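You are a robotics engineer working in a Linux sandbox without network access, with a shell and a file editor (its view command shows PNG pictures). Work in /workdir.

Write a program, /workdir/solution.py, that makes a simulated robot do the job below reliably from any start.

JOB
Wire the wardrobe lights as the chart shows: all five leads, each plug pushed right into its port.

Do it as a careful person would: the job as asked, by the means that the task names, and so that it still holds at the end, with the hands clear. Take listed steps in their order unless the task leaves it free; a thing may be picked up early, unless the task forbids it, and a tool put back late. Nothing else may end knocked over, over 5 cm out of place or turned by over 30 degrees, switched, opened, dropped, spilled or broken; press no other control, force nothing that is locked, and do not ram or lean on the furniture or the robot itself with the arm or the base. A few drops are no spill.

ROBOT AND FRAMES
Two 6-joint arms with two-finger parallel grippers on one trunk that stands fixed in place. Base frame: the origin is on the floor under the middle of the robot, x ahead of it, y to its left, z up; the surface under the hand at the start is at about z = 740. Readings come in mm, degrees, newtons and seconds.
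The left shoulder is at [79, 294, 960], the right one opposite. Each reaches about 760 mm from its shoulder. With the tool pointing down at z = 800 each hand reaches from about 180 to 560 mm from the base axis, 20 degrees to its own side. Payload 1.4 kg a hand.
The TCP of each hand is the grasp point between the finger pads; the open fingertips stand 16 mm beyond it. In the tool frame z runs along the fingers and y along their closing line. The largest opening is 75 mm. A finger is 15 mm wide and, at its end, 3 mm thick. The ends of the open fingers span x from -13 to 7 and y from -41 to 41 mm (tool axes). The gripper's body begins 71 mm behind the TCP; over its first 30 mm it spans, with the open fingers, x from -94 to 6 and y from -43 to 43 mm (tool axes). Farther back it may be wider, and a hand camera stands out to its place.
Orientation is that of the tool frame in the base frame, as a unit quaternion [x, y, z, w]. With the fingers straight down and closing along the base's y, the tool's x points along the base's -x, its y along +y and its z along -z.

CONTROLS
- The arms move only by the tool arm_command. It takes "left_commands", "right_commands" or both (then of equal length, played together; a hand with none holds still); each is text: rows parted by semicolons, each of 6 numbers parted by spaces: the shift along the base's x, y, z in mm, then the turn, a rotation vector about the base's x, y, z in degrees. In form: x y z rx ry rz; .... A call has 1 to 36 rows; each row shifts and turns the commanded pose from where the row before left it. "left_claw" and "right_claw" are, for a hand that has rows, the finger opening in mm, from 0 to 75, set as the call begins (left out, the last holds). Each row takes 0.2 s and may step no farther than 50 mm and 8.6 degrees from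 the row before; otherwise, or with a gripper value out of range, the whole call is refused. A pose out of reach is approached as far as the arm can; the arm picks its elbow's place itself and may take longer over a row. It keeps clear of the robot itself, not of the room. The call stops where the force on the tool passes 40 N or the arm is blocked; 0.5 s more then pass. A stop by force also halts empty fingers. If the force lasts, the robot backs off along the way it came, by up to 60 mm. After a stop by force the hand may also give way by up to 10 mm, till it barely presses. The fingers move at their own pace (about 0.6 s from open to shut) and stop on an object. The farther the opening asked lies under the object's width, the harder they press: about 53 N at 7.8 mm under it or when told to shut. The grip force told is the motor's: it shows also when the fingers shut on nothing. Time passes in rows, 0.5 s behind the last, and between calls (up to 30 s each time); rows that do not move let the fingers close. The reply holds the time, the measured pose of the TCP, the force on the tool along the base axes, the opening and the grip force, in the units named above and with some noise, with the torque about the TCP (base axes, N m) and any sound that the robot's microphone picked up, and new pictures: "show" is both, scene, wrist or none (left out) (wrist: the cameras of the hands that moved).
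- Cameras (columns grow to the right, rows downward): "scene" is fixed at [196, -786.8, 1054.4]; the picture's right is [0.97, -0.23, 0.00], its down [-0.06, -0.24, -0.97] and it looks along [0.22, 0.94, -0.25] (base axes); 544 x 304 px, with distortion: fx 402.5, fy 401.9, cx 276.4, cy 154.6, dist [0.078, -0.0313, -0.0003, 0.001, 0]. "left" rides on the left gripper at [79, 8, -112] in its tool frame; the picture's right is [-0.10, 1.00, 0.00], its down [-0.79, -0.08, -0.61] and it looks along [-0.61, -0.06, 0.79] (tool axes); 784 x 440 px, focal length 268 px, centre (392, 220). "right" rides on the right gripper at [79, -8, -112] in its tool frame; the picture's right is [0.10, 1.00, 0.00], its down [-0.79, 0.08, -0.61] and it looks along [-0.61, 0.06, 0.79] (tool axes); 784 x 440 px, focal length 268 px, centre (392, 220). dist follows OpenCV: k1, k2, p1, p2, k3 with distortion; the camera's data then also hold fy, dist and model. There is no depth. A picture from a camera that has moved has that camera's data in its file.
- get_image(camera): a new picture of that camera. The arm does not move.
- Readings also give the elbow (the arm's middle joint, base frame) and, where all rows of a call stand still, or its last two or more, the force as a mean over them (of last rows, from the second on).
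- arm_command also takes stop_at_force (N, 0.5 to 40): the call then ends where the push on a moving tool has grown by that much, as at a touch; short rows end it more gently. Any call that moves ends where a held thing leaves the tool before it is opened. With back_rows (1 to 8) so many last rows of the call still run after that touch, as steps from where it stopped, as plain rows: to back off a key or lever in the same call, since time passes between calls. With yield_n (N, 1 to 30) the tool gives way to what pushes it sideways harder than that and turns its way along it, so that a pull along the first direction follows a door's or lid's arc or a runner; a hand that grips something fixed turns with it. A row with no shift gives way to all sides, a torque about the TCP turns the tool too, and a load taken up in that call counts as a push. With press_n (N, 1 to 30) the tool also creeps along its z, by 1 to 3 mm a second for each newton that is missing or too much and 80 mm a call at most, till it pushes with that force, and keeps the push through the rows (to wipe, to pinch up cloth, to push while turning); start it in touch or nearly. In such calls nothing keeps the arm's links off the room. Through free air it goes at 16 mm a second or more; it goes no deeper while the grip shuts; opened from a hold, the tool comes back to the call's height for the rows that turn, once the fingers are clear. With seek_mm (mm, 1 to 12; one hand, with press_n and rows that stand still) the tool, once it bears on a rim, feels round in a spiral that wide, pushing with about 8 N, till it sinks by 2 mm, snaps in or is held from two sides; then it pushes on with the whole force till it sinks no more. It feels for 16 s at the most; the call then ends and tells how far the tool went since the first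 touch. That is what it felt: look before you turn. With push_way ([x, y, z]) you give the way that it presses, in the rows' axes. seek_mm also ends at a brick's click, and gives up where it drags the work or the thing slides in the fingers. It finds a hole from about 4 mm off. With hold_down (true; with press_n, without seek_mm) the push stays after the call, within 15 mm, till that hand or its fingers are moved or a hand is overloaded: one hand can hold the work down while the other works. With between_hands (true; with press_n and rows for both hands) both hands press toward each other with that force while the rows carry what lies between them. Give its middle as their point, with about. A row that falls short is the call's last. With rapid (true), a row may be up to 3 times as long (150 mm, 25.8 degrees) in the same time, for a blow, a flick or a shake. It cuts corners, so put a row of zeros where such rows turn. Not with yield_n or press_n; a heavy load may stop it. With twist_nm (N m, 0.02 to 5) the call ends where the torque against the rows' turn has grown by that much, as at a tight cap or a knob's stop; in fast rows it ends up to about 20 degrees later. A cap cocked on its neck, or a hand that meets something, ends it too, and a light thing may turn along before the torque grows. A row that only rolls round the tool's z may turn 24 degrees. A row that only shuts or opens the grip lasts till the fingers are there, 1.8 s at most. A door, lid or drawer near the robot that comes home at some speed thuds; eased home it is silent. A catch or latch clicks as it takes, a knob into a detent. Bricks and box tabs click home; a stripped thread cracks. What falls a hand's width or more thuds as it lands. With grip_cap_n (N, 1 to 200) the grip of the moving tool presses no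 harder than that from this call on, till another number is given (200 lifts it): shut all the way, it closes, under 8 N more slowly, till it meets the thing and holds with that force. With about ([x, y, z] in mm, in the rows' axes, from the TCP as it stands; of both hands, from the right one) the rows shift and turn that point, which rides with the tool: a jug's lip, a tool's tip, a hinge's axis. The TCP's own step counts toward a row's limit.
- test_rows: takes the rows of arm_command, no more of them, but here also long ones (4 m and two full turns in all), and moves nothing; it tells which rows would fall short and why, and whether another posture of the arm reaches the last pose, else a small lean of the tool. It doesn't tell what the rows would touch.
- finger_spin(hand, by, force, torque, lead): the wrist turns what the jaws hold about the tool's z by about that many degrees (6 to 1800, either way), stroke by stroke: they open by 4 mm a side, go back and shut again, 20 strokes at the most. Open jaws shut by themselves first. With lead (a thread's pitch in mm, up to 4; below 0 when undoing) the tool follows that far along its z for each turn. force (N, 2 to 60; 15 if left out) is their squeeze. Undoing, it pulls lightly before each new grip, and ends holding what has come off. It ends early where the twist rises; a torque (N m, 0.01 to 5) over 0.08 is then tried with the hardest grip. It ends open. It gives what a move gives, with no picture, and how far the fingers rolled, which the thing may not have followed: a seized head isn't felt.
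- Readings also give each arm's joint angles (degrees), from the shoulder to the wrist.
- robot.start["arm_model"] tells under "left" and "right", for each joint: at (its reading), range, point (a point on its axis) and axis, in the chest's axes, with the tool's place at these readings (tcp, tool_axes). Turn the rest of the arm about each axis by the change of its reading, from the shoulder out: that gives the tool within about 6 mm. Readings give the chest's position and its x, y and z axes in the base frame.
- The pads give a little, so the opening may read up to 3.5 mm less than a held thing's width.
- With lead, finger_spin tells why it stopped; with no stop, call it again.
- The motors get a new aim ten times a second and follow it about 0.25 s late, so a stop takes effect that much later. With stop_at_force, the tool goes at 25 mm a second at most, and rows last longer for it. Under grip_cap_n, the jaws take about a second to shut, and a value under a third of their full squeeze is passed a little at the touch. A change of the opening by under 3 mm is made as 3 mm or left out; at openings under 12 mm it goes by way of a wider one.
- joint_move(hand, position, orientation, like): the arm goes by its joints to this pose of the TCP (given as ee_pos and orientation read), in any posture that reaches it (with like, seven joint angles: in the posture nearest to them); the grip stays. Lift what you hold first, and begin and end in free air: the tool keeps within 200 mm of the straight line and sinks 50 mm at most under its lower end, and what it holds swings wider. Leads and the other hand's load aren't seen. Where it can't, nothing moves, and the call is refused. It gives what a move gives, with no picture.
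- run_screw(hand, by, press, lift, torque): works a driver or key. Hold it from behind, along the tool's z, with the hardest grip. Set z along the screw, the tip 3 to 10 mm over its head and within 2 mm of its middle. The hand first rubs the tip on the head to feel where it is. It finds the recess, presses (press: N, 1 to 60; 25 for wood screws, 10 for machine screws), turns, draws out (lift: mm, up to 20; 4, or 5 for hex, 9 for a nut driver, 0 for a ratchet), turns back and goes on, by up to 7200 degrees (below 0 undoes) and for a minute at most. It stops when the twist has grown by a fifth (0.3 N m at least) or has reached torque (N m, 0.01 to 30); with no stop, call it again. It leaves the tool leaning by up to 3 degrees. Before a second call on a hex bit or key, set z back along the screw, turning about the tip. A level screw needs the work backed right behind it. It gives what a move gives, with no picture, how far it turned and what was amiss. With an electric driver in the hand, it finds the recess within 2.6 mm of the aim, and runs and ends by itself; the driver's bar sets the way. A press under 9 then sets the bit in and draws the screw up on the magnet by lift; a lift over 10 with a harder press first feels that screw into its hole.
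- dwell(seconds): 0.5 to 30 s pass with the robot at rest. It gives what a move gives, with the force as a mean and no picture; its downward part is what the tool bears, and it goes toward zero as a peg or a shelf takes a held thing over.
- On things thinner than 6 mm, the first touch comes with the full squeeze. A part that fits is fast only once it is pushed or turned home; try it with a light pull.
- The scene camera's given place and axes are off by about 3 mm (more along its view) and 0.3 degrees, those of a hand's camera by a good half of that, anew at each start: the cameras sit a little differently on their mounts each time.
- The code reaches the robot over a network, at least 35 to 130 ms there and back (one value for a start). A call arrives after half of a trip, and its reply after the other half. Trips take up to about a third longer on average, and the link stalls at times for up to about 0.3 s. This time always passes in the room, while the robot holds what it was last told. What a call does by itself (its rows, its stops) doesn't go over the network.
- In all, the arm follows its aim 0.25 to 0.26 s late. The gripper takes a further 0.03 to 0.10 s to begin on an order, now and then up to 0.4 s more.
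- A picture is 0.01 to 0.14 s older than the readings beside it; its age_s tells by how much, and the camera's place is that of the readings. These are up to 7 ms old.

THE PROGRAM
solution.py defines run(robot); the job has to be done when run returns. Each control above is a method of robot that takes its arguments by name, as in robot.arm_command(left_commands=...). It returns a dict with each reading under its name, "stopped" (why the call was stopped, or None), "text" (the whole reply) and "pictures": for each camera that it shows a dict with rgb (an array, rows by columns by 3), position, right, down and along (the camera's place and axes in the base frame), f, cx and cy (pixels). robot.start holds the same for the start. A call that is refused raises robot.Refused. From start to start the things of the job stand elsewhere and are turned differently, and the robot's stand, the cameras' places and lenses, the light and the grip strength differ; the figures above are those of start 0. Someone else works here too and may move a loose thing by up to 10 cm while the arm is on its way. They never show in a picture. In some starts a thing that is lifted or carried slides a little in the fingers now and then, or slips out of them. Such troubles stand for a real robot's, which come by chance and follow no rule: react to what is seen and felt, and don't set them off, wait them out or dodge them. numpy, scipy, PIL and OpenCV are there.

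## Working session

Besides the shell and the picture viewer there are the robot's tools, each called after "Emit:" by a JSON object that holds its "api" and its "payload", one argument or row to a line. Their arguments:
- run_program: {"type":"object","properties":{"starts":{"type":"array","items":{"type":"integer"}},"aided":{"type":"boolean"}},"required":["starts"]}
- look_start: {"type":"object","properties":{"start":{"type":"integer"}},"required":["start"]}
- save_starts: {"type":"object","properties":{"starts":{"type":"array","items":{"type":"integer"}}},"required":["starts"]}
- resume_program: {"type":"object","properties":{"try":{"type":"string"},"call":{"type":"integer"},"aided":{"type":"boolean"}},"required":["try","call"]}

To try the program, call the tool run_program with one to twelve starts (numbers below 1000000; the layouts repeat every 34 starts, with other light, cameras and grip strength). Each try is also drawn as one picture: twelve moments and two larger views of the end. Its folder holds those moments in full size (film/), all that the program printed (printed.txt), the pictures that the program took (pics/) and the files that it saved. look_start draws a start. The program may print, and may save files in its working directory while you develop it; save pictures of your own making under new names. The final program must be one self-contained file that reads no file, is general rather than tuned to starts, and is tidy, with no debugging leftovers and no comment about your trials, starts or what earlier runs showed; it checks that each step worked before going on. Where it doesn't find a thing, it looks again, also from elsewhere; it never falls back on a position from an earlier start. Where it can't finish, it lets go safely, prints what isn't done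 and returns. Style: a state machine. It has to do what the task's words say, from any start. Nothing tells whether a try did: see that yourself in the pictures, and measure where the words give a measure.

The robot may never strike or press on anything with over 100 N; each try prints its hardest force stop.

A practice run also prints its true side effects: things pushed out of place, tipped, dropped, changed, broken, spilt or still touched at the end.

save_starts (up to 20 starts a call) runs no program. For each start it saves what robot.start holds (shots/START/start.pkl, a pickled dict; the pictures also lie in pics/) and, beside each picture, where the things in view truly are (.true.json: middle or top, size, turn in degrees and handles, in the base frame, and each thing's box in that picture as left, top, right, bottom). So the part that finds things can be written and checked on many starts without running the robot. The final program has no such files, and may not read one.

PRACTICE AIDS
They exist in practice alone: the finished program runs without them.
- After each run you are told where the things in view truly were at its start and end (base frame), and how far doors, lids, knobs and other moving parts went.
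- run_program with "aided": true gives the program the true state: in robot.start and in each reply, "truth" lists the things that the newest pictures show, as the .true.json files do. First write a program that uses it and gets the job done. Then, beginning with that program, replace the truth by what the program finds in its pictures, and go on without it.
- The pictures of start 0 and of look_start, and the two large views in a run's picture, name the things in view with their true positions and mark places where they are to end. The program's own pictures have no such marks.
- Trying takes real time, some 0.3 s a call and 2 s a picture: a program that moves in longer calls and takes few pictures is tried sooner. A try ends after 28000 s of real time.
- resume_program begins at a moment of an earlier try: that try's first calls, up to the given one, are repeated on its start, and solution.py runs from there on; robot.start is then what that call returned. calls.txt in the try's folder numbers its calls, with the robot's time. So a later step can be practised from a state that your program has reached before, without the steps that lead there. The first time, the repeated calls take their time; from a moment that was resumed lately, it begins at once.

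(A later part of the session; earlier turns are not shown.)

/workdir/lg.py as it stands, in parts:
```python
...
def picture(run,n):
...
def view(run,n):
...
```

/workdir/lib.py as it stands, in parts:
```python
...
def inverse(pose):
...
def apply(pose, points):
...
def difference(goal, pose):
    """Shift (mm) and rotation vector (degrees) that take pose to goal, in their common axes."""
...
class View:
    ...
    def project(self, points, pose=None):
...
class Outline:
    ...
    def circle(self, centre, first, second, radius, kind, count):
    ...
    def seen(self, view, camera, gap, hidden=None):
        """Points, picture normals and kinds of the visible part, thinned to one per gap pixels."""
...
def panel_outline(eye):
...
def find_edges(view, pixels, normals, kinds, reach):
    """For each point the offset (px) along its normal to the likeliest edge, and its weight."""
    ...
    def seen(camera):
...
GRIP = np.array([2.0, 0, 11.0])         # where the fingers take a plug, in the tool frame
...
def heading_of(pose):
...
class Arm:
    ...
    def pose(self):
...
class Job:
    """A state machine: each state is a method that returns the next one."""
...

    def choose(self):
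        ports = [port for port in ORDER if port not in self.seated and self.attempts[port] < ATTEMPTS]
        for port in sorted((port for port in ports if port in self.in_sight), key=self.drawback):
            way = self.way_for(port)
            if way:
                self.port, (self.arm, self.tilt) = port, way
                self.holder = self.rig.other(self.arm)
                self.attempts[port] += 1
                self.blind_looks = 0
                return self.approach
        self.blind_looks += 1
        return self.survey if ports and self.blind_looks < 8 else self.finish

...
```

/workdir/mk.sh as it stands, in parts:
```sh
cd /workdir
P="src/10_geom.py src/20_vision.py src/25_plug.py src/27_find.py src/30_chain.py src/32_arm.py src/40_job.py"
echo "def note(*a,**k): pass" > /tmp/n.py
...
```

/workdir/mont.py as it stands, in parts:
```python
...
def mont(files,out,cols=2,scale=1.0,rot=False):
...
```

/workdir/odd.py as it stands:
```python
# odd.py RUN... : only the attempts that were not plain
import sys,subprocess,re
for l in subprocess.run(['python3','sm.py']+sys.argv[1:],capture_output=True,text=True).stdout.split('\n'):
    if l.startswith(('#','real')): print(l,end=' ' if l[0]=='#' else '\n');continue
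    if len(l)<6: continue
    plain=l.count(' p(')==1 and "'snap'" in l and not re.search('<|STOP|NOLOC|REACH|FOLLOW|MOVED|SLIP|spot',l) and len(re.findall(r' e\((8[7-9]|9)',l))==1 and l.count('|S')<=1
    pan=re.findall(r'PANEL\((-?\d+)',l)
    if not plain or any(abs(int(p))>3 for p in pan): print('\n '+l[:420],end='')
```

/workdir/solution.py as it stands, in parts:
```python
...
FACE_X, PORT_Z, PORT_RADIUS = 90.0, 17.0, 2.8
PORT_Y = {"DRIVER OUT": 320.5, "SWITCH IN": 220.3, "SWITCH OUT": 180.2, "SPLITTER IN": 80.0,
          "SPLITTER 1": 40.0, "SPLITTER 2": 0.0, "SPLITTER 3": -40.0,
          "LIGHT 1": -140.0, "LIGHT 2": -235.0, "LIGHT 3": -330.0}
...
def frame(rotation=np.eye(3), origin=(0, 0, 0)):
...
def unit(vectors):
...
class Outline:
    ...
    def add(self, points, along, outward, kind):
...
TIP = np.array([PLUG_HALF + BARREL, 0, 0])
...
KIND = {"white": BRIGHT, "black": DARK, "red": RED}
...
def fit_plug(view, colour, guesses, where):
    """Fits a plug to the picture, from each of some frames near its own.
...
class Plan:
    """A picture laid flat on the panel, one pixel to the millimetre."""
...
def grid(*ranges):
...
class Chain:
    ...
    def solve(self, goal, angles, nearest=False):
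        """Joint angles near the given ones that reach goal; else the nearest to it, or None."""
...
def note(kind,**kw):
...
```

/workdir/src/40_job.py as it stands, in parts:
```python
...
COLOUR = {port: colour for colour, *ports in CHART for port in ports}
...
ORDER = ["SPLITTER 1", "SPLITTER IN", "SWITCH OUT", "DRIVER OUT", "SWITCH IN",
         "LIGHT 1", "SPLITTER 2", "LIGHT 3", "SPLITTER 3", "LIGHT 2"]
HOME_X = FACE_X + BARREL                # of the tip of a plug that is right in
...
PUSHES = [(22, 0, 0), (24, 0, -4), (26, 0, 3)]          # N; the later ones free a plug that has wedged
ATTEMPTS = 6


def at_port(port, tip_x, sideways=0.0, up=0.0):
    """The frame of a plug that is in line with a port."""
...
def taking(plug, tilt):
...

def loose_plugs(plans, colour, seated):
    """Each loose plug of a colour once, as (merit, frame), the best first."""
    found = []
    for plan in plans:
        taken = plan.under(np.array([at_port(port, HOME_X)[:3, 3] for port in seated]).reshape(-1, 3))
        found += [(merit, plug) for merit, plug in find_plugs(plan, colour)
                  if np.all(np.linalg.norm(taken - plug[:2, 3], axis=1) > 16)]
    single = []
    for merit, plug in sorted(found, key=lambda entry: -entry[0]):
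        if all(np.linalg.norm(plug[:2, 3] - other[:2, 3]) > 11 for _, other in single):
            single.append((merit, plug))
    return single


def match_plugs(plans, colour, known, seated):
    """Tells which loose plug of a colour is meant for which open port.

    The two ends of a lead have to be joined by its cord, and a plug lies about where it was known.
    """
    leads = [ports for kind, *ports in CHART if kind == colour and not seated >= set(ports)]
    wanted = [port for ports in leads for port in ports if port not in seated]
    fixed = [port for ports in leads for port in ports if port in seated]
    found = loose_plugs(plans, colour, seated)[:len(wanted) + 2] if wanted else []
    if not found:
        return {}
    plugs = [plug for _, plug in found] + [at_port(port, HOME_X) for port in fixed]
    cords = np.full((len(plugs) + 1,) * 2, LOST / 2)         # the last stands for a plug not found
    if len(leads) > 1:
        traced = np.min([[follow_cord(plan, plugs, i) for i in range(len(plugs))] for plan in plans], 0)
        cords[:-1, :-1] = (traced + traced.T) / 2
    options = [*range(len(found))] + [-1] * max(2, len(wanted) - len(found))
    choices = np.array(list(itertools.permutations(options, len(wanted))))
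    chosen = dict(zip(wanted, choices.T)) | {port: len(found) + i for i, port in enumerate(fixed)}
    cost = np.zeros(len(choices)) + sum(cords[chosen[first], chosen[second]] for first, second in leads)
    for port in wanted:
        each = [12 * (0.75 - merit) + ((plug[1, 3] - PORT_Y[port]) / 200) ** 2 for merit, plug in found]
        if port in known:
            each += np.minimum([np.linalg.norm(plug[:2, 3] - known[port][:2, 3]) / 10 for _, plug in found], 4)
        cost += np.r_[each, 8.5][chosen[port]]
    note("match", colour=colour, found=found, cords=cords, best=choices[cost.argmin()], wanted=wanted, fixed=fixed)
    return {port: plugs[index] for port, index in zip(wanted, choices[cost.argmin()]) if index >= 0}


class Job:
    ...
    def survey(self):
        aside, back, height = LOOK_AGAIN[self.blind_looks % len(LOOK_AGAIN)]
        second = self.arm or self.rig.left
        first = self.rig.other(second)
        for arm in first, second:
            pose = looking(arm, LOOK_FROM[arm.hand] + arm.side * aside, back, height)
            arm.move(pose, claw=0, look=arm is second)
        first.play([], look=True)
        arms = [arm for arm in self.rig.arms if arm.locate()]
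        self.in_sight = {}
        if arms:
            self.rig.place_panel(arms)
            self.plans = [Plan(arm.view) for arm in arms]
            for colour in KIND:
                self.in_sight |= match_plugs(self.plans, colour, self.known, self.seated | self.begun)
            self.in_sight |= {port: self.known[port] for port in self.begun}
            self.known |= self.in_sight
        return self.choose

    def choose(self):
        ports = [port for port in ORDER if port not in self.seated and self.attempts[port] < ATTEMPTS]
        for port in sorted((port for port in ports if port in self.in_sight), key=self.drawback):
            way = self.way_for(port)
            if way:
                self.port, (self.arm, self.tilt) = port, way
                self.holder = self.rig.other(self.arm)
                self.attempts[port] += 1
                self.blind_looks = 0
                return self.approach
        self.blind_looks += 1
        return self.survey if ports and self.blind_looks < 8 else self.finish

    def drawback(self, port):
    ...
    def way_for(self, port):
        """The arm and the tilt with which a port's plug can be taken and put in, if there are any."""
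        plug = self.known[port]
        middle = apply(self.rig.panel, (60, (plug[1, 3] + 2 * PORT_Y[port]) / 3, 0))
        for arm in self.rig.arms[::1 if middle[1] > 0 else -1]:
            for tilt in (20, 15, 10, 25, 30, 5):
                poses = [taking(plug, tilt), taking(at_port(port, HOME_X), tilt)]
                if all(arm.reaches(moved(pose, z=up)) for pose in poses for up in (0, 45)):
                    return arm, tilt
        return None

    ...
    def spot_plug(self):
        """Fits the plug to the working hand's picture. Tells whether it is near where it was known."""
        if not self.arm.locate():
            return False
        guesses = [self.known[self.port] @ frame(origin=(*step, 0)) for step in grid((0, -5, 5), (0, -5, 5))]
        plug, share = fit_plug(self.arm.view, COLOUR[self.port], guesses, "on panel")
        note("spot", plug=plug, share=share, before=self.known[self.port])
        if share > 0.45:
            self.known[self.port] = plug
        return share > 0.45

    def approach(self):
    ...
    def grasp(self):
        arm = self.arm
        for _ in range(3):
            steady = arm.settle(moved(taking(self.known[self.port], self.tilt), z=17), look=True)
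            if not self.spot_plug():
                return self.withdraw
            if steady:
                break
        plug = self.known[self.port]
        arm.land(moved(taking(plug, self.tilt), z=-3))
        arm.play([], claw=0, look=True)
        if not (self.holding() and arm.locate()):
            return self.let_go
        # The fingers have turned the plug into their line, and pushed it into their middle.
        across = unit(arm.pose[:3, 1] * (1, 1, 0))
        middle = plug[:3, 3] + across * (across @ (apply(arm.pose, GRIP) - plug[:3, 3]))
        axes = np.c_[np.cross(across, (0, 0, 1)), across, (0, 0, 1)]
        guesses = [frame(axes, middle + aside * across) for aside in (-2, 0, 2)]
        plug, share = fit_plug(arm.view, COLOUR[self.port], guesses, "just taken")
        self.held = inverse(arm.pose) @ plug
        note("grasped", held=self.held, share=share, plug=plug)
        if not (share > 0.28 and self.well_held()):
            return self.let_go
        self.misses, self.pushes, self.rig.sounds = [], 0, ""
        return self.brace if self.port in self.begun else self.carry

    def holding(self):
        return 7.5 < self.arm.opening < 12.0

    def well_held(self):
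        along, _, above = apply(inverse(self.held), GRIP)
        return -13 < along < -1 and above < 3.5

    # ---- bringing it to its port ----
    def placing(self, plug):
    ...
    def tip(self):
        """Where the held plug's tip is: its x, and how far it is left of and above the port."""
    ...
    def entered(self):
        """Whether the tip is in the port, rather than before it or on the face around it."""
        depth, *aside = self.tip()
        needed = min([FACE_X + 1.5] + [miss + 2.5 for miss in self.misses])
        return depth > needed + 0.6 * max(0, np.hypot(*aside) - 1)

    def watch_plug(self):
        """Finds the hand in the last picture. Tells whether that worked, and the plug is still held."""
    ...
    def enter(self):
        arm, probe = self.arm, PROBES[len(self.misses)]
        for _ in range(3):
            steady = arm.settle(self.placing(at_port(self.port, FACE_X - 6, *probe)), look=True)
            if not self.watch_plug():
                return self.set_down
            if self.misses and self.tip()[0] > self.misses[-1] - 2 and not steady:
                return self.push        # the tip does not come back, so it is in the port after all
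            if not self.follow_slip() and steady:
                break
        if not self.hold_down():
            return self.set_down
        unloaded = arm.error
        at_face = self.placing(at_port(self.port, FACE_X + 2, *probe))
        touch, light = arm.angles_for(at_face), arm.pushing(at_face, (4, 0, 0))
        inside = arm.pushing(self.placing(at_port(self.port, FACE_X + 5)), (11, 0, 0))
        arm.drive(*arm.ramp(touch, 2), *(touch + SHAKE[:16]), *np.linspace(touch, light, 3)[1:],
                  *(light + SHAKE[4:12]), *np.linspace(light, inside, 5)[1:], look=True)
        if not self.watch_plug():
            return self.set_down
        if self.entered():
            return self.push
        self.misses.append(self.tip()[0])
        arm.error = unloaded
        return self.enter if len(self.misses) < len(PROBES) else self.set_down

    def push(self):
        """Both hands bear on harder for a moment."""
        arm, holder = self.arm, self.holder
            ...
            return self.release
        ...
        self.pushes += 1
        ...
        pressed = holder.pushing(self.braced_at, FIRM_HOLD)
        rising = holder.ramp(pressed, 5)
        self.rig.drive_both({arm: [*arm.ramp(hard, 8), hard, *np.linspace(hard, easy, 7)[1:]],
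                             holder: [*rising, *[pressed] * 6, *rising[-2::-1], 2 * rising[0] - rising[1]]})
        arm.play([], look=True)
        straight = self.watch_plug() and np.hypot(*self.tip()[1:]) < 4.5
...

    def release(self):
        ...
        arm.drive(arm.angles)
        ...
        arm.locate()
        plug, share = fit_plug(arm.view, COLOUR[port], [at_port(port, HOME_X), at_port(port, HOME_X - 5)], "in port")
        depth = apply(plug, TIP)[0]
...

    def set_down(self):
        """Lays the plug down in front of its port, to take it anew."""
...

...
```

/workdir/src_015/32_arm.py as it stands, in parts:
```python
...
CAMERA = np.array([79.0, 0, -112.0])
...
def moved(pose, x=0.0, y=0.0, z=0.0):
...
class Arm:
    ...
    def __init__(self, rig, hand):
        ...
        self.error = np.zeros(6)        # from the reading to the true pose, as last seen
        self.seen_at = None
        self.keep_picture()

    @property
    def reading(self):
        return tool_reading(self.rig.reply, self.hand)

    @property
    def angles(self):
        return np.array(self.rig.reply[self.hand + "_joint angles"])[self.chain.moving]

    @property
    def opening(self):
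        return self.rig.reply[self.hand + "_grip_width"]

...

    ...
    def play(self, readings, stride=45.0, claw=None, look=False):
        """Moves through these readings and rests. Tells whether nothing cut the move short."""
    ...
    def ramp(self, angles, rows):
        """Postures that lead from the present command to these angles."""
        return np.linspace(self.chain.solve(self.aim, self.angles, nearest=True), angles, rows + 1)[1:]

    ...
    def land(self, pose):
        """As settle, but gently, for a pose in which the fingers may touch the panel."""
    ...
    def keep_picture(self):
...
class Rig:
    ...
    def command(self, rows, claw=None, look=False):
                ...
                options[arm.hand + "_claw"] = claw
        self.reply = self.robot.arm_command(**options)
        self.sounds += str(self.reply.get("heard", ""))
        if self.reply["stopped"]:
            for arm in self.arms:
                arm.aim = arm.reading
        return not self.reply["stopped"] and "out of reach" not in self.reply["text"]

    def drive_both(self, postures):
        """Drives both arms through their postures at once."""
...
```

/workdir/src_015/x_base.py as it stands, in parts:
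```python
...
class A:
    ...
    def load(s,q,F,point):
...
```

```bash
cd /workdir && python3 sm.py 014_start10 014_start15 014_start29 014_start23 | grep -E '^#|SWITCH OUT|^[0-9] SPLITTER 1|^2[0-9] SPLITTER 1|SPLITTER 2|SPLITTER IN' | cut -c1-330; python3 - <<'E'
import pickle,numpy as np
np.set_printoptions(suppress=True,precision=1)
R=pickle.load(open('/tmp/g.pkl','rb'))
for c in R:
    if c['port']=='SWITCH OUT': print(c['run'],c['n'],c['hand'][0],'d',c['d'][1:],'n',sum(q['run']==c['run'] and q['hand']==c['hand'] for q in R),'sh',round(float(c['share']),2),'loc',round(float(c['ls']),2),'h',round(c['head']),c['home'])
E
```

```text
##### 014_start10
3 SPLITTER 1: l g(-5.1 -2.3 -2.4)0.78 h-0 e(82.5 2.4 -0.8) e(93.4 0.2 0.6) 'snap' p(98.9 0.5 0.7) R(99.5 0.3 0.2)0.79 B(-20 -190)(6 1 16) |S
24 SPLITTER IN: l g(-4.7 -2.1 -1.4)0.66 h0 e(85.6 2.1 -0.1) e(93.8 0.3 -0.2) SLIP@36(-0.2 -0.0 -3.5)0.44 'snap' p(99.1 0.3 0.9) R(99.8 0.4 0.1)0.48 B(60 -100)(5 0 15) |S
45 SWITCH OUT: l g(-6.6 -1.4 0.1)0.60 h41 e(84.5 -1.7 0.9) e(92.7 -0.4 -0.2) 'snap' p(97.5 -0.7 3.1) R(99.9 0.1 0.0)0.44 B(60 -20)(6 -1 16) |S
127 SPLITTER 2: r g(-5.3 -2.8 0.4)0.90 h-0 e(84.6 0.5 1.4) e(94.0 0.7 0.0) 'snap' p(99.5 0.2 0.1) R(99.5 0.1 0.2)0.90 B(-90 170)(6 0 14) |S
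##### 014_start15
3 SPLITTER 1: r g(-5.5 -1.6 2.0)0.84 h0 e(83.6 -0.8 1.1) e(94.1 0.1 -1.1) 'snap' p(99.7 0.2 0.0) R(99.6 0.3 0.1)0.90 B(-30 190)(4 0 15) |S
24 SPLITTER IN: r g(-4.1 -1.6 1.8)0.81 h-0 e(84.4 -0.1 -0.5) e(93.3 0.0 1.0) 'snap' p(99.0 0.5 1.3) R(100.3 0.0 -0.1)0.46 B(-70 250)(5 0 17) |S
47 SWITCH OUT: l g(-4.7 0.5 4.1)0.68 h43 <LET_GO@53> |S
58 SWITCH OUT: l g(-5.1 0.7 1.6)0.70 h42 e(85.4 -0.0 1.7) e(93.9 -0.2 -1.9) 'snap' p(99.9 0.1 -1.5) R(99.1 0.3 0.2)0.70 B(-20 20)(2 1 16) |S
140 SPLITTER 2: r g(-5.5 -1.7 1.7)0.91 h0 e(82.2 1.2 -1.0) e(92.8 0.3 -0.3) 'snap' p(99.5 0.4 0.3) R(99.5 -0.0 0.1)0.89 B(-60 170)(4 0 18) |S
##### 014_start29
3 SPLITTER 1: l g(-5.1 1.1 3.2)0.82 h0 e(83.7 -1.7 4.1) e(84.9 -0.7 -0.3) e(95.4 0.4 0.7) p(96.6 0.5 0.7) p(96.7 0.5 0.8) STOP@22push[row 11 (left hand): the arm was bl] p(96.5 0.5 0.8) R(93.7 0.3 0.3)0.92 B(-30 -110)(5 -1 11) |S
49 SPLITTER IN: l g(-3.7 1.1 2.4)0.69 h0 e(85.1 -2.6 3.0) e(82.5 -0.5 -1.2) e(94.6 0.3 -0.5) 'snap' p(99.9 0.5 1.4) R(100.0 0.6 0.0)0.43 B(-30 -80)(2 -0 16) |S
71 SWITCH OUT: l g(-3.0 0.8 -0.3)0.52 h42 e(81.1 -2.6 -3.8) e(86.8 1.6 5.0) e(82.4 -1.3 -0.8) e(91.7 0.6 2.1) e(83.8 0.9 1.2) e(92.1 0.5 3.6) e(91.3 0.6 3.3) e(78.2 0.8 -1.5) e(80.5 -0.9 -5.7) e(91.9 0.5 3.0) e(91.4 0.6 2.5) e(77.3 3.3 -0.7) e(84.8 1.7 3.6) e(88.3 2.1 -0.9) e(85.4 -1.0 1.3) e(88.2 -1.6 -2.7) <SET_DOWN@96> <LET_G
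104 SWITCH OUT: l g(-7.2 1.0 0.8)0.53 h23 e(82.8 0.9 1.6) e(94.4 0.2 -0.6) 'snap' p(100.2 0.4 -0.4) R(99.3 0.1 0.1)0.32 B(-40 30)(2 -3 15) |S
193 SPLITTER 2: r g(-4.2 -0.4 3.7)0.92 h0 <LET_GO@200> |S
205 SPLITTER 2: r g(-5.3 -0.6 2.1)0.91 h1 e(83.4 -3.4 -3.5) e(83.8 2.3 4.7) e(83.1 -0.8 -0.7) e(94.3 0.3 1.4) 'snap' p(99.6 0.4 1.9) R(99.8 0.3 -0.0)0.94 B(-60 160)(5 -1 14) |S
##### 014_start23
3 SPLITTER 1: l g(-3.7 0.9 1.6)0.83 h-1 e(81.4 -1.5 -0.1) e(93.0 0.7 0.2) 'snap' p(98.6 0.6 0.5) R(99.5 0.3 0.1)0.89 B(-30 -110)(4 -1 14) |S
24 SPLITTER IN: l g(-5.2 0.8 1.7)0.50 h0 e(82.1 -1.1 -2.6) e(84.5 0.3 1.0) e(93.2 1.0 0.2) 'snap' p(99.8 0.6 0.0) R(99.5 0.2 0.1)0.36 B(-40 -70)(4 -0 15) |S
46 SWITCH OUT: l g(-4.0 1.2 -1.2)0.41 h43 e(82.9 -1.1 -1.1) e(86.3 0.5 -2.5) e(83.1 0.5 2.6) e(91.4 0.4 2.0) 'snap' p(95.9 0.1 2.0) R(99.3 0.1 0.1)0.42 B(-50 40)(5 -0 13) |S
152 SPLITTER 2: l g(-5.1 0.8 2.9)0.91 h1 e(84.3 0.4 -0.1) e(94.3 0.7 -0.3) 'snap' p(99.4 0.4 -0.1) R(99.6 0.0 0.1)0.83 B(-10 -190)(6 1 15) |S
014_start10 49 l d [0.7 1.5] n 5 sh 0.6 loc 0.46 h 41 [97.5 -0.7  3.1]
014_start11 50 l d [-0.4 -1.1] n 3 sh 0.65 loc 0.51 h 43 [95.7  0.9  3.3]
014_start14 55 l d [-0.7  0. ] n 3 sh 0.68 loc 0.55 h 49 [100.2   1.    0.1]
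014_start15 53 l d [0.1 2.6] n 4 sh 0.68 loc 0.55 h 43 None
014_start15 62 l d [0.2 0.1] n 4 sh 0.7 loc 0.54 h 42 [99.9  0.1 -1.5]
014_start19 49 l d [0.5 0.5] n 7 sh 0.35 loc 0.43 h 43 None
014_start19 58 l d [0.9 0.4] n 7 sh 0.36 loc 0.45 h 42 [99.2 -0.6  0.7]
014_start23 51 l d [ 0.4 -2.9] n 6 sh 0.41 loc 0.54 h 43 [95.9  0.1  2. ]
014_start29 75 l d [-0.1 -1.9] n 6 sh 0.52 loc 0.5 h 42 None
014_start29 108 l d [ 0.  -0.8] n 6 sh 0.53 loc 0.59 h 23 [100.2   0.4  -0.4]
014_start4 50 l d [-0.4  0.7] n 5 sh 0.55 loc 0.44 h 42 [99.7  0.8  3.5]
015_start1 76 l d [ 0.2 -0.2] n 9 sh 0.68 loc 0.54 h 43 [98.2 -0.3  0.8]
015_start12 62 l d [-0.4 -2.4] n 10 sh 0.58 loc 0.53 h 42 None
015_start12 74 l d [-0.5 -1.6] n 10 sh 0.52 loc 0.54 h 39 [98.1  0.4  1.1]
015_start13 75 l d [ 0.3 -1.6] n 7 sh 0.74 loc 0.53 h 42 [96.5  0.   1.1]
015_start16 50 l d [-1.  -0.9] n 6 sh 0.58 loc 0.51 h 42 None
015_start16 62 l d [-0.5 -0.6] n 6 sh 0.59 loc 0.58 h 34 [97.7  1.1  0.3]
015_start17 59 l d [ 0.4 -2.2] n 11 sh 0.44 loc 0.51 h 43 None
015_start17 88 l d [0.2 0.6] n 11 sh 0.42 loc 0.58 h 22 None
015_start17 255 l d [0.2 0.1] n 11 sh 0.2 loc 0.53 h 22 None
015_start17 267 l d [-2.8 -0.5] n 11 sh 0.29 loc 0.51 h 22 None
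```

```bash
cd /workdir && cat > ov.py <<'E'
import lg,cv2,numpy as np,sys
from lib import *
from mont import mont
ims=[]
for a in sys.argv[1].split(','):
    run,n=a.split(':');v=lg.view(run,int(n));S=float(sys.argv[2]) if len(sys.argv)>2 else 1.3
    pts,nor,kinds=panel_outline(v.pose[:3,3]).seen(v,v.pose,3.0,behind_housings);px=v.project(pts)
    off,w=find_edges(v,px,nor,kinds,1.5)
    im=cv2.resize(v.rgb[...,::-1].astype(np.uint8),None,fx=S,fy=S,interpolation=cv2.INTER_CUBIC)
    for p,o,ww in zip(px,off,w):
        c=(0,255,0) if ww>.3 and abs(o)<.9 else (0,0,255) if ww>.3 else (255,0,255)
        cv2.circle(im,tuple(((p+.5)*S).astype(int)),1,c,-1)
    im=im[::-1,::-1][:int(330*S)].copy();cv2.putText(im,a,(5,18),0,.55,(0,255,0),2);ims.append(im)
mont(ims,'v/a.png',2)
E
python3 ov.py 015_start17:59,014_start23:51,014_start15:53,014_start10:49,014_start11:50,015_start13:75 1.15
```

```text
(no output)
```

View /workdir/v/a.png

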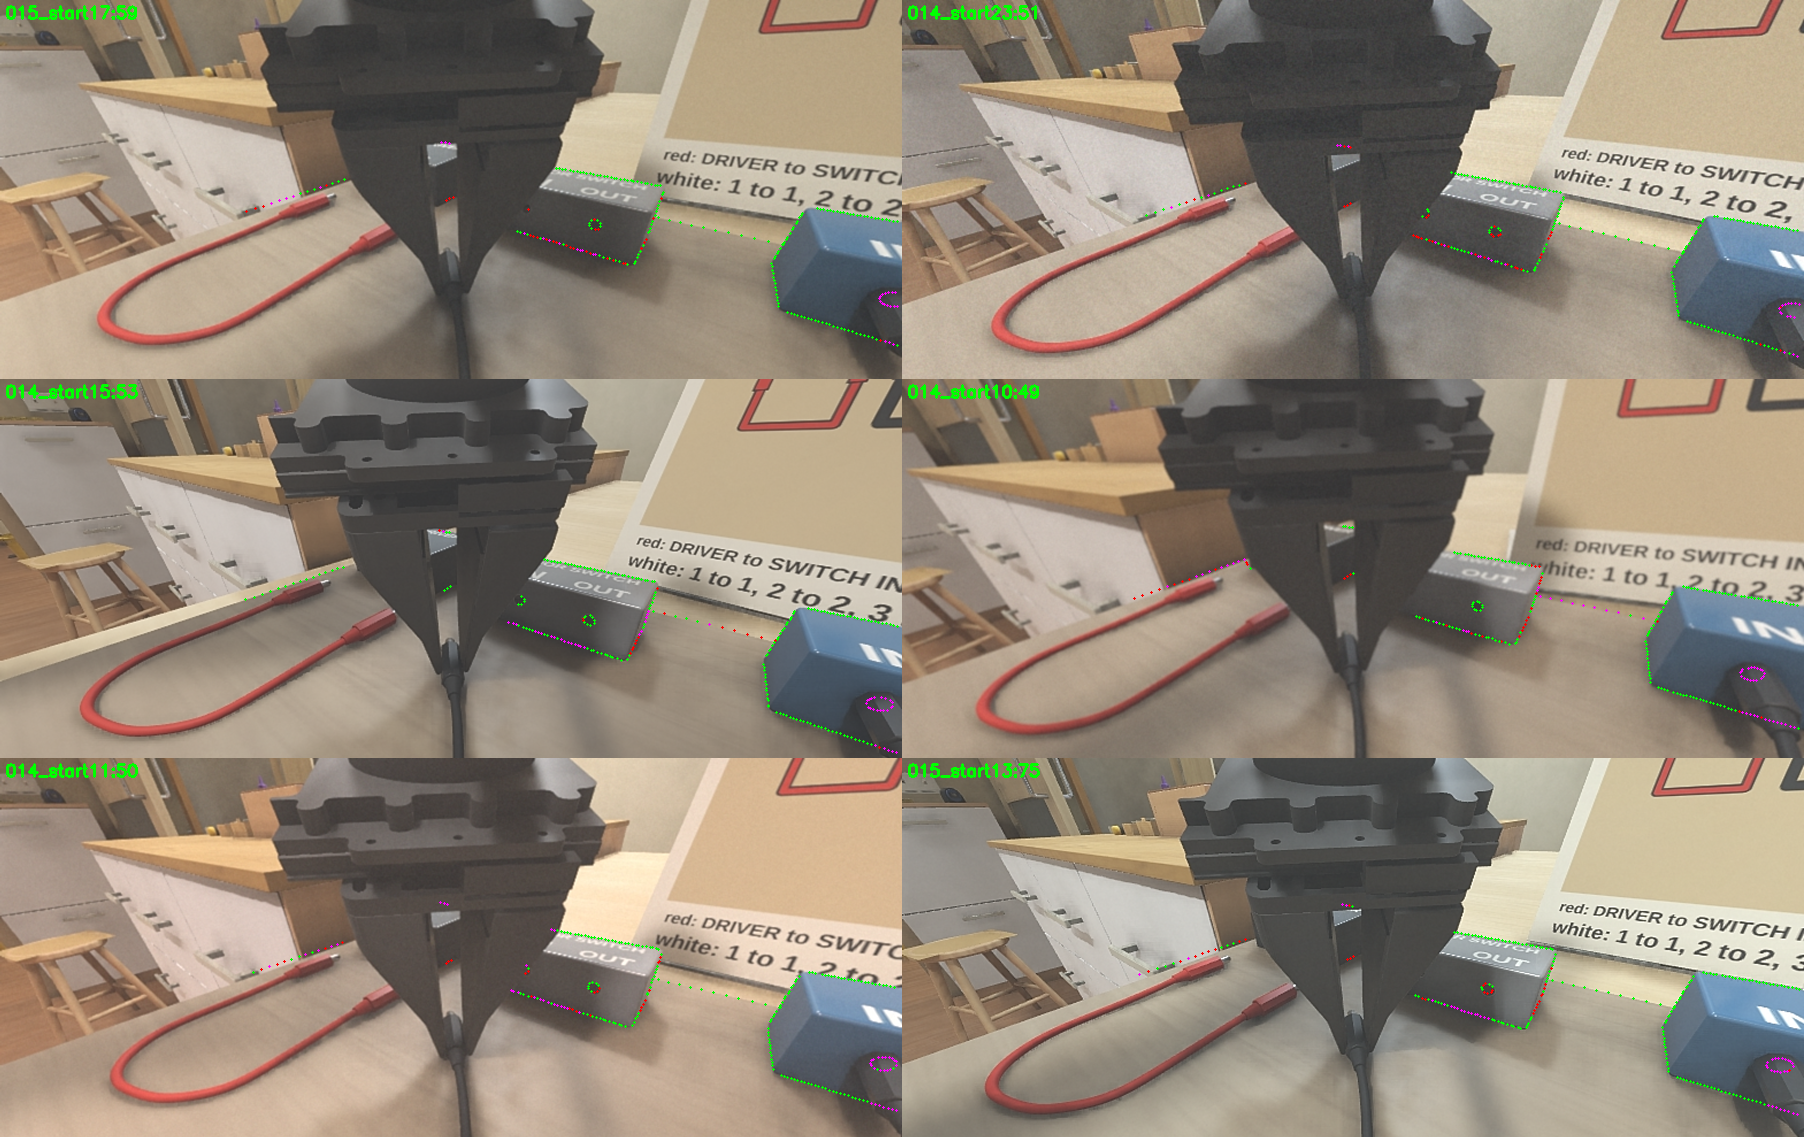

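```bash
cd /workdir && cat > t27.py <<'E'
import sys,glob,pickle,numpy as np,os
from lib import *
np.set_printoptions(suppress=True,linewidth=220,precision=2)
rows=[]
for d in sorted(sum([glob.glob(f'runs/{a}_*') for a in sys.argv[1:]],[])):
    L=pickle.load(open(d+'/log.pkl','rb'));cur=None;G=[];st=None;lastw=None
    for kind,n,k in L:
        if kind=='state':
            if k['name']=='push' and st=='enter' and cur: cur['entry']=lastw
            port=k['port'];st=k['name']
        if kind=='locate': hand=k['hand'];pose=k['pose'];ls=k['share'];before=k['before']
        if kind=='play': lag=difference(k['aim'],k['reading'])
        if kind=='grasped':
            cur=dict(run=d[5:],n=n,port=port,hand=hand,g=apply(inverse(k['held']),GRIP),share=k['share'],head=heading_of(k['plug']),z=k['plug'][2,3],entry=None,home=None,lag=lag[2],jump=apply(pose,GRIP)[2]-apply(before,GRIP)[2]);G.append(cur);snap=False
        if kind=='call' and 'snap' in str(k['reply'].get('heard','')): snap=True
        if kind=='watch':
            lastw=k['tip']
            if snap and cur['home'] is None: cur['home']=k['tip']
    for h in ('left','right'):
        own=[c for c in G if c['hand']==h and c['z']<8]
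        for c in own:
            o=[q['g'] for q in own if q is not c and abs(q['head'])<25 and q['share']>.5]
            if o: c['d']=c['g']-np.median(o,0);c['med']=np.median(o,0);rows.append(c)
for name,sel in (('straight',lambda c:abs(c['head'])<25),('askew',lambda c:abs(c['head'])>=25)):
    H=[c for c in rows if c['home'] is not None and c['entry'] is not None and sel(c)]
    D=np.array([c['d'] for c in H]);E=np.array([c['entry'] for c in H]);X=np.array([c['home'] for c in H])
    print(name,len(H),'sd d',D.std(0),'entry',E.mean(0),E.std(0),'home',X.mean(0),X.std(0))
    for nm,y in (('entry x',E[:,0]),('entry z',E[:,2]),('home x',X[:,0])): print('  ',nm,round(np.corrcoef(D[:,2],y)[0,1],2),np.polyfit(D[:,2],y,1))
    if name=='askew':
        for c in H: print(c['run'],c['port'],round(c['d'][2],1),'med',round(c['med'][2],1),'lag',round(c['lag'],1),'jump',round(c['jump'],1),c['entry'],c['home'])
m=np.array([(c['med'][2],c['lag']) for c in rows if abs(c['head'])<25]);print('lag against the usual height',np.polyfit(*m.T,1),np.percentile(m[:,1],[0,5,50,95,100]))
E
python3 t27.py 014 015
```

```text
straight 110 sd d [1.27 0.23 0.75] entry [93.63  0.14  0.15] [0.79 0.36 0.63] home [99.63  0.11  0.7 ] [0.67 0.33 0.87]
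   entry x 0.15 [ 0.16 93.64]
   entry z 0.12 [0.1  0.16]
   home x 0.18 [ 0.16 99.64]
askew 15 sd d [1.68 0.67 1.3 ] entry [92.77  0.16  0.36] [1.16 0.66 1.02] home [98.62  0.26  1.09] [1.6  0.72 1.33]
   entry x 0.7 [ 0.62 92.85]
   entry z -0.74 [-0.58  0.28]
   home x 0.71 [ 0.87 98.74]
014_start10 SWITCH OUT 1.6 med -1.5 lag -0.6 jump 1.0 [92.67 -0.36 -0.18] [97.52 -0.67  3.12]
014_start11 SWITCH OUT -1.7 med 1.7 lag -2.1 jump -0.6 [90.5   0.82  2.54] [95.73  0.91  3.28]
014_start14 SWITCH OUT 0.2 med 2.2 lag -3.7 jump 0.2 [92.63  0.77  0.22] [100.22   0.96   0.08]
014_start15 SWITCH OUT 0.7 med 0.8 lag -3.4 jump -0.4 [93.86 -0.16 -1.9 ] [99.94  0.11 -1.53]
014_start19 SWITCH OUT 0.9 med 0.8 lag -2.9 jump 0.4 [92.56 -0.76 -0.49] [99.17 -0.57  0.68]
014_start23 SWITCH OUT -2.9 med 1.7 lag -2.1 jump -1.8 [91.38  0.37  2.05] [95.94  0.07  2.  ]
014_start4 SWITCH OUT 1.1 med 0.0 lag -2.7 jump -0.1 [94.4   0.68  0.63] [99.69  0.83  3.54]
015_start1 SWITCH OUT -0.3 med 2.5 lag -5.4 jump -0.2 [93.29 -0.29  0.55] [98.18 -0.33  0.77]
015_start1 LIGHT 3 0.3 med 0.8 lag -3.9 jump 0.1 [94.67  1.35  0.01] [100.9    1.03  -0.02]
015_start12 SWITCH OUT -1.7 med 0.9 lag -2.0 jump 0.2 [92.22 -0.06  1.12] [98.06  0.39  1.14]
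015_start12 LIGHT 3 0.0 med -0.4 lag -2.4 jump 0.2 [93.75 -1.08  0.41] [100.2   -1.26   0.61]
015_start13 SWITCH OUT -1.7 med 0.5 lag -2.9 jump -1.1 [91.52 -0.05  0.75] [96.53  0.04  1.08]
015_start16 SWITCH OUT -0.8 med 0.3 lag -3.1 jump -0.6 [91.37  1.05  0.18] [97.7   1.06  0.31]
015_start16 SPLITTER 3 1.4 med -1.8 lag -3.2 jump -0.5 [93.37  0.28 -0.05] [99.66  1.26  0.52]
015_start16 LIGHT 2 0.7 med -1.8 lag -1.7 jump 0.2 [93.28 -0.18 -0.45] [99.83  0.07  0.81]
lag against the usual height [-0.69 -2.08] [-5.28 -4.76 -2.77 -0.45  0.87]
```

```bash
cd /workdir && python3 - <<'E'
s=open('src/40_job.py').read()
def rep(a,b,cnt=1):
    global s
    assert s.count(a)==cnt,(a,s.count(a))
    s=s.replace(a,b)

rep('''def loose_plugs(plans, colour, seated):''','''def plug_in_port(views, port):
    """The plug in a port and the share of its outline that was found, in the view that shows it best."""
    guesses = [at_port(port, HOME_X), at_port(port, HOME_X - 5)]
    return max((fit_plug(view, COLOUR[port], guesses, "in port") for view in views), key=lambda fit: fit[1])


def loose_plugs(plans, colour, seated):''')
rep('''def match_plugs(plans, colour, known, seated):
    """Tells which loose plug of a colour is meant for which open port.
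''','''def match_plugs(plans, colour, found, known, seated):
    """Tells which of the loose plugs found of a colour is meant for which open port.
''')
rep('''    found = loose_plugs(plans, colour, seated)[:len(wanted) + 2] if wanted else []
    if not found:
''','''    found = found[:len(wanted) + 2]
    if not (wanted and found):
''')
rep('''            self.plans = [Plan(arm.view) for arm in arms]
            for colour in KIND:
                self.in_sight |= match_plugs(self.plans, colour, self.known, self.seated | self.begun)
            self.in_sight |= {port: self.known[port] for port in self.begun}
            self.known |= self.in_sight
        return self.choose
''','''            self.plans = [Plan(arm.view) for arm in arms]
            for colour in KIND:
                self.take_stock(colour)
        return self.choose

    def take_stock(self, colour):
        """Notes which ports of a colour have a plug in them, and where the other plugs lie."""
        ports = {port for port in ORDER if COLOUR[port] == colour}
        fits = {port: plug_in_port([plan.view for plan in self.plans], port) for port in ports}
        for port in ports - self.seated:
            if fits[port][1] > 0.5:
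                self.begun.add(port)
                self.known[port] = fits[port][0]
        found = loose_plugs(self.plans, colour, self.seated | self.begun)
        if sum(merit > 0.6 for merit, _ in found) > len(ports - self.seated - self.begun):
            self.seated -= {port for port in ports if fits[port][1] < 0.25}     # its plug has come out
        self.in_sight |= match_plugs(self.plans, colour, found, self.known, self.seated | self.begun)
        self.in_sight |= {port: self.known[port] for port in ports & self.begun}
        self.known |= self.in_sight
''')
rep('''        guesses = [self.known[self.port] @ frame(origin=(*step, 0)) for step in grid((0, -5, 5), (0, -5, 5))]
        plug, share = fit_plug(self.arm.view, COLOUR[self.port], guesses, "on panel")
        note("spot", plug=plug, share=share, before=self.known[self.port])
        if share > 0.45:
            self.known[self.port] = plug
        return share > 0.45
''','''        if self.port in self.begun:
            plug, share = plug_in_port([self.arm.view], self.port)
        else:
            guesses = [self.known[self.port] @ frame(origin=(*step, 0)) for step in grid((0, -5, 5), (0, -5, 5))]
            plug, share = fit_plug(self.arm.view, COLOUR[self.port], guesses, "on panel")
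        note("spot", plug=plug, share=share, before=self.known[self.port])
        if share > FOUND:
            self.known[self.port] = plug
        return share > FOUND
''')
a=s.index('        plug = self.known[self.port]\n        arm.land(moved(taking');b=s.index('    def holding(self):')
s=s[:a]+'''        depth = 2 if self.port in self.begun else 4 - arm.usual_grip[2]
        arm.land(moved(taking(self.known[self.port], self.tilt), z=-depth))
        arm.play([], claw=0, look=True)
        if not (self.watch_plug() and self.find_held()):
            return self.let_go
        self.misses, self.pushes, self.rig.sounds = [], 0, ""
        return self.brace if self.port in self.begun else self.carry

    def find_held(self):
        """Finds the plug just taken, and tells whether it is well held."""
        arm, was, lay = self.arm, self.known[self.port][:3, 3], self.port not in self.begun
        # The fingers have turned it into their line, and pushed it into their middle.
        across = unit(arm.pose[:3, 1] * (1, 1, 0))
        middle = was + across * (across @ (apply(arm.pose, GRIP) - was))
        axes = np.c_[np.cross(across, (0, 0, 1)), across, (0, 0, 1)]
        asides = [arm.usual_grip[1]] if arm.grips else (-2, 0, 2)
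        plug, share = fit_plug(arm.view, COLOUR[self.port],
                               [frame(axes, middle - aside * across) for aside in asides], "just taken")
        self.held = inverse(arm.pose) @ plug
        note("grasped", held=self.held, share=share, plug=plug)
        grip = apply(inverse(self.held), GRIP)
        _, aside, above = grip - arm.usual_grip
        askew = abs(heading_of(plug)) > 25      # then the camera sees too little to be sure of its height
        if share < 0.15 or not -13 < grip[0] < -1 or lay and above > (3.5 if askew or not arm.grips else 2.5):
            return False
        if lay and share > 0.5 and not askew:
            arm.grips.append(grip)
        elif arm.grips:
            self.held = self.held @ frame(origin=(0, aside, 0))
        if lay and askew:
            self.shift_held(2, (0.75 if arm.grips else 0.5) * above)
        return True

    def shift_held(self, axis, amount):
        """Corrects the held plug by so much on one axis, moving it along the camera's line of sight."""
        plug = self.arm.pose @ self.held
        sight = plug[:3, 3] - apply(self.arm.pose, CAMERA)
        self.held = inverse(self.arm.pose) @ moved(plug, *(sight * amount / sight[axis]))
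        note("shifted", axis=axis, amount=amount)

'''+s[b:]
rep('''    def well_held(self):
        along, _, above = apply(inverse(self.held), GRIP)
        return -13 < along < -1 and above < 3.5

''','')
rep('''        needed = min([FACE_X + 1.5] + [miss + 2.5 for miss in self.misses])
        return depth > needed + 0.6 * max(0, np.hypot(*aside) - 1)
''','''        return depth > FACE_X + 1.5 + 0.6 * max(0, np.hypot(*aside) - 1)
''')
rep('''        self.misses.append(self.tip()[0])
''','''        self.shift_held(0, np.clip(FACE_X - 0.4 - self.tip()[0], 0, 4))      # the tip is on the face
        self.misses.append(self.tip()[0])
''')
a=s.index('        plug, share = fit_plug(arm.view, COLOUR[port], [at_port(port, HOME_X), at_port');b=s.index('    def set_down(self):')
s=s[:a]+'''        plug, share = plug_in_port([arm.view], port)
        depth = apply(plug, TIP)[0]
        note("released", tip=apply(plug, TIP) - (0, PORT_Y[self.port], PORT_Z), share=share, sounds=self.rig.sounds)
        self.begun.discard(port)
        if "snap" in self.rig.sounds:
            home = share > 0.3 and (depth > HOME_X - 3 or share < 0.7)
        else:
            home = share > FOUND and depth > HOME_X - 1.2
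        if home:
            self.seated.add(port)
        elif share > FOUND:
            self.begun.add(port)
        self.known[port] = at_port(port, depth)
        return self.withdraw

'''+s[b:]
rep('''ATTEMPTS = 6
''','''FOUND = 0.42                            # share of a plug's outline that shows it to be there
ATTEMPTS = 6
''')
rep('''        rising = holder.ramp(pressed, 5)
        self.rig.drive_both({arm: [*arm.ramp(hard, 8), hard, *np.linspace(hard, easy, 7)[1:]],
                             holder: [*rising, *[pressed] * 6, *rising[-2::-1], 2 * rising[0] - rising[1]]})
''','''        rising = np.linspace(holder.aimed_angles, pressed, 6)
        self.rig.drive_both({arm: [*arm.ramp(hard, 8), hard, *np.linspace(hard, easy, 7)[1:]],
                             holder: [*rising[1:], *[pressed] * 5, *rising[::-1]]})
''')
rep('for tilt in (20, 15, 10, 25, 30, 5):','for tilt in (20, 15, 10, 25, 30, 5, 0):')
open('src/40_job.py','w').write(s)

s=open('src/32_arm.py').read()
rep('''        self.seen_at = None
        self.keep_picture()
''','''        self.seen_at = None             # the reading's place at that time
        self.grips = []                 # where the grip was on the plugs that it was clearly seen to take
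        self.keep_picture()
''')
rep('''    @property
    def opening(self):''','''    @property
    def aimed_angles(self):
        return self.chain.solve(self.aim, self.angles, nearest=True)

    @property
    def usual_grip(self):
        """Where, in a plug's frame, this hand's camera shows the grip after taking it off the panel."""
        return np.median(self.grips, 0) if self.grips else np.array([-5.0, 0, 0.7])

    @property
    def opening(self):''')
rep('np.linspace(self.chain.solve(self.aim, self.angles, nearest=True), angles, rows + 1)[1:]','np.linspace(self.aimed_angles, angles, rows + 1)[1:]')
rep('''        self.reply = self.robot.arm_command(**options)
        self.sounds += str(self.reply.get("heard", ""))
''','''        try:
            self.reply = self.robot.arm_command(**options)
        except self.robot.Refused as refusal:
            self.reply = self.reply | {"stopped": str(refusal) or "refused", "heard": ""}
        self.sounds += str(self.reply.get("heard", ""))
''')
open('src/32_arm.py','w').write(s)
E
sh mk.sh "LIMIT=11;MAXCALLS=500"; cat sm.py; python3 -m pyflakes solution.py 2>&1 | head
```

```text
# sm.py RUN... : one line per attempt
import sys,pickle,numpy as np
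from lib import *
np.set_printoptions(suppress=True,linewidth=220,precision=1)
def f(a,p=0): return '('+' '.join(f'{v:.{p}f}' for v in a)+')'
for run in sys.argv[1:]:
    L=pickle.load(open(f'runs/{run}/log.pkl','rb'));print('#####',run);line='';pan=None;st='';hand=None;real=[];prev=None
    for kind,n,k in L:
        if kind=='state':
            st=k['name']
            if st=='approach': print(line);line=f"{n} {k['port']}:";hand=None
            elif st in('let_go','set_down','finish') or st not in('find_panel','survey','choose','grasp','carry','brace','enter','push','release','withdraw','unbrace'): line+=f' <{st.upper()}@{n}>'
            elif st=='survey': line+=' |S'
        elif kind=='call' and 't' in k['reply']:
            r=k['reply'];real.append(k.get('real'))
            for t in r.get('truth',[]):
                if 'panel' in t['name']:
                    p=np.r_[t['centre'][:2],t['yaw']]
                    if pan is not None and np.abs(p-pan).max()>1.5: line+=f' PANEL{f(p-pan)}@{n}{st}'
                    if pan is None or np.abs(p-pan).max()>1.5: pan=p
            P=np.array([t['centre'] for t in r.get('truth',[]) if 'plug' in t['name']]).reshape(-1,3)
            if len(P)==10:
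                if prev is not None:
                    mv=np.linalg.norm(P-prev,axis=1)>15
                    if mv.any() and st in('approach','grasp'): line+=f' MOVED@{n}{st}'+''.join(f(d) for d in (P-prev)[mv][:3])+f'x{mv.sum()}'
                prev=P
            elif st=='carry': prev=None
            if r.get('stopped'): line+=f" STOP@{n}{st}[{r['stopped'][11:45]}]"
            if 'out of reach' in r['text']: line+=f' REACH@{n}{st}'
            if r.get('heard'): line+=f" '{r['heard']}'"
            if st=='brace' and k['name']=='arm_command': hf=r[('left' if 'left_commands' in k['args'] else 'right')+'_force']
        elif kind=='locate':
            if not k['ok']: line+=f" NOLOC@{n}({k['share']:.2f})"
            if st=='grasp' and hand is None: hand=k['hand'];line+=' '+hand[0]
        elif kind=='spot' and k['share']<.55: line+=f" spot{k['share']:.2f}@{n}"
        elif kind=='grasped': line+=f" g{f(apply(inverse(k['held']),GRIP),1)}{k['share']:.2f} h{heading_of(k['plug']):.0f}"
        elif kind=='followed': line+=' FOLLOWED'
        elif kind=='dropped': line+=f" DROP{k['u']:.1f}"
        elif kind=='brace': br=k['pose']
        elif kind=='watch':
            d=k['tip2']-k['tip']
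            if st in('enter','push'): line+=f" {st[0]}{f(k['tip'],1)}"
            if np.abs(d).max()>3: line+=f" SLIP@{n}{f(d,1)}{k['share']:.2f}"
        elif kind=='released': line+=f" R{f(k['tip'],1)}{k['share']:.2f} B"+('None' if br is None else f(apply(br,GRIP)[:2])+f(hf))
    print(line);print('real',round(real[-1]-real[1]))
python3.13: No module named pyflakes
```

```bash
cd /workdir && python3 - <<'E'
s=open('src/40_job.py').read()
a=s.index('    def take_stock(self, colour):');b=s.index('    def choose(self):')
s=s[:a]+'''    def take_stock(self, colour):
        """Notes where the plugs of a colour are. Looks into their ports if too many or too few lie loose."""
        ports = {port for port in ORDER if COLOUR[port] == colour}
        found = loose_plugs(self.plans, colour, self.seated | self.begun)
        spare = sum(merit > 0.6 for merit, _ in found) - len(ports - self.seated - self.begun)
        for port in ports if spare else ():
            plug, share = plug_in_port([plan.view for plan in self.plans], port)
            if spare > 0 and share < 0.25:
                self.seated.discard(port)
                self.begun.discard(port)
            elif spare < 0 and share > 0.5 and port not in self.seated:
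                self.begun.add(port)
                self.known[port] = plug
        note("stock", colour=colour, spare=spare, seated=set(self.seated), begun=set(self.begun))
        self.in_sight |= match_plugs(self.plans, colour, found, self.known, self.seated | self.begun)
        self.in_sight |= {port: self.known[port] for port in ports & self.begun}
        self.known |= self.in_sight

'''+s[b:]
s=s.replace("depth = 2 if self.port in self.begun else 4 - arm.usual_grip[2]","depth = 2 if self.port in self.begun else max(3, 4 - arm.usual_grip[2])")
open('src/40_job.py','w').write(s)
s=open('sm.py').read()
s=s.replace("        elif kind=='followed'","        elif kind=='shifted': line+=f\" sh{'xyz'[k['axis']]}{k['amount']:.1f}\"\n        elif kind=='stock' and k['spare']: line+=f\" SPARE{k['spare']}{k['colour'][0]}\"+(str(k['begun']) if k['begun'] else '')\n        elif kind=='followed'")
open('sm.py','w').write(s)
s=open('odd.py').read().replace("SLIP|spot'","SLIP|spot|SPARE|sh[xz]'");open('odd.py','w').write(s)
E
sh mk.sh "LIMIT=11;MAXCALLS=500"; python3 -c "
import solution"; python3 - <<'E'
# replay the stock-taking on the last surveys of start 17
import lg,numpy as np
from lib import *
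import lib
run='015_start17';L,calls=lg.load(run)
for n in [n for kind,n,k in L if kind=='match' and k['colour']=='black'][-4:]:
    vs=[]
    for m in (n-1,n):
        v=lg.view(run,m);h=lg.picture(run,m)[0];v.pose=[q['camera'] for kk,nn,q in L if kk=='locate' and nn==n and q['hand']==h][0];vs.append(v)
    j=Job.__new__(Job);j.plans=[Plan(v) for v in vs];j.seated=set(ORDER)-{'SWITCH OUT'};j.begun=set();j.known={};j.in_sight={}
    for c in KIND: j.take_stock(c)
    print(n,len(j.seated),j.begun,{p:apply(k,TIP).round(1) for p,k in j.in_sight.items()},plug_in_port(vs,'SWITCH OUT')[1])
E
```

```text
300 9 set() {'SWITCH OUT': array([-36.6, 151.9,   5.5])} 0.21905379
303 9 {'SWITCH OUT'} {'SWITCH OUT': array([ 94.8, 180.2,  17. ])} 0.80053616
306 9 set() {'SWITCH OUT': array([-34.5, 154.8,   5.5])} 0.20062236
309 9 {'SWITCH OUT'} {'SWITCH OUT': array([ 94.6, 180.2,  17. ])} 0.81645185
```

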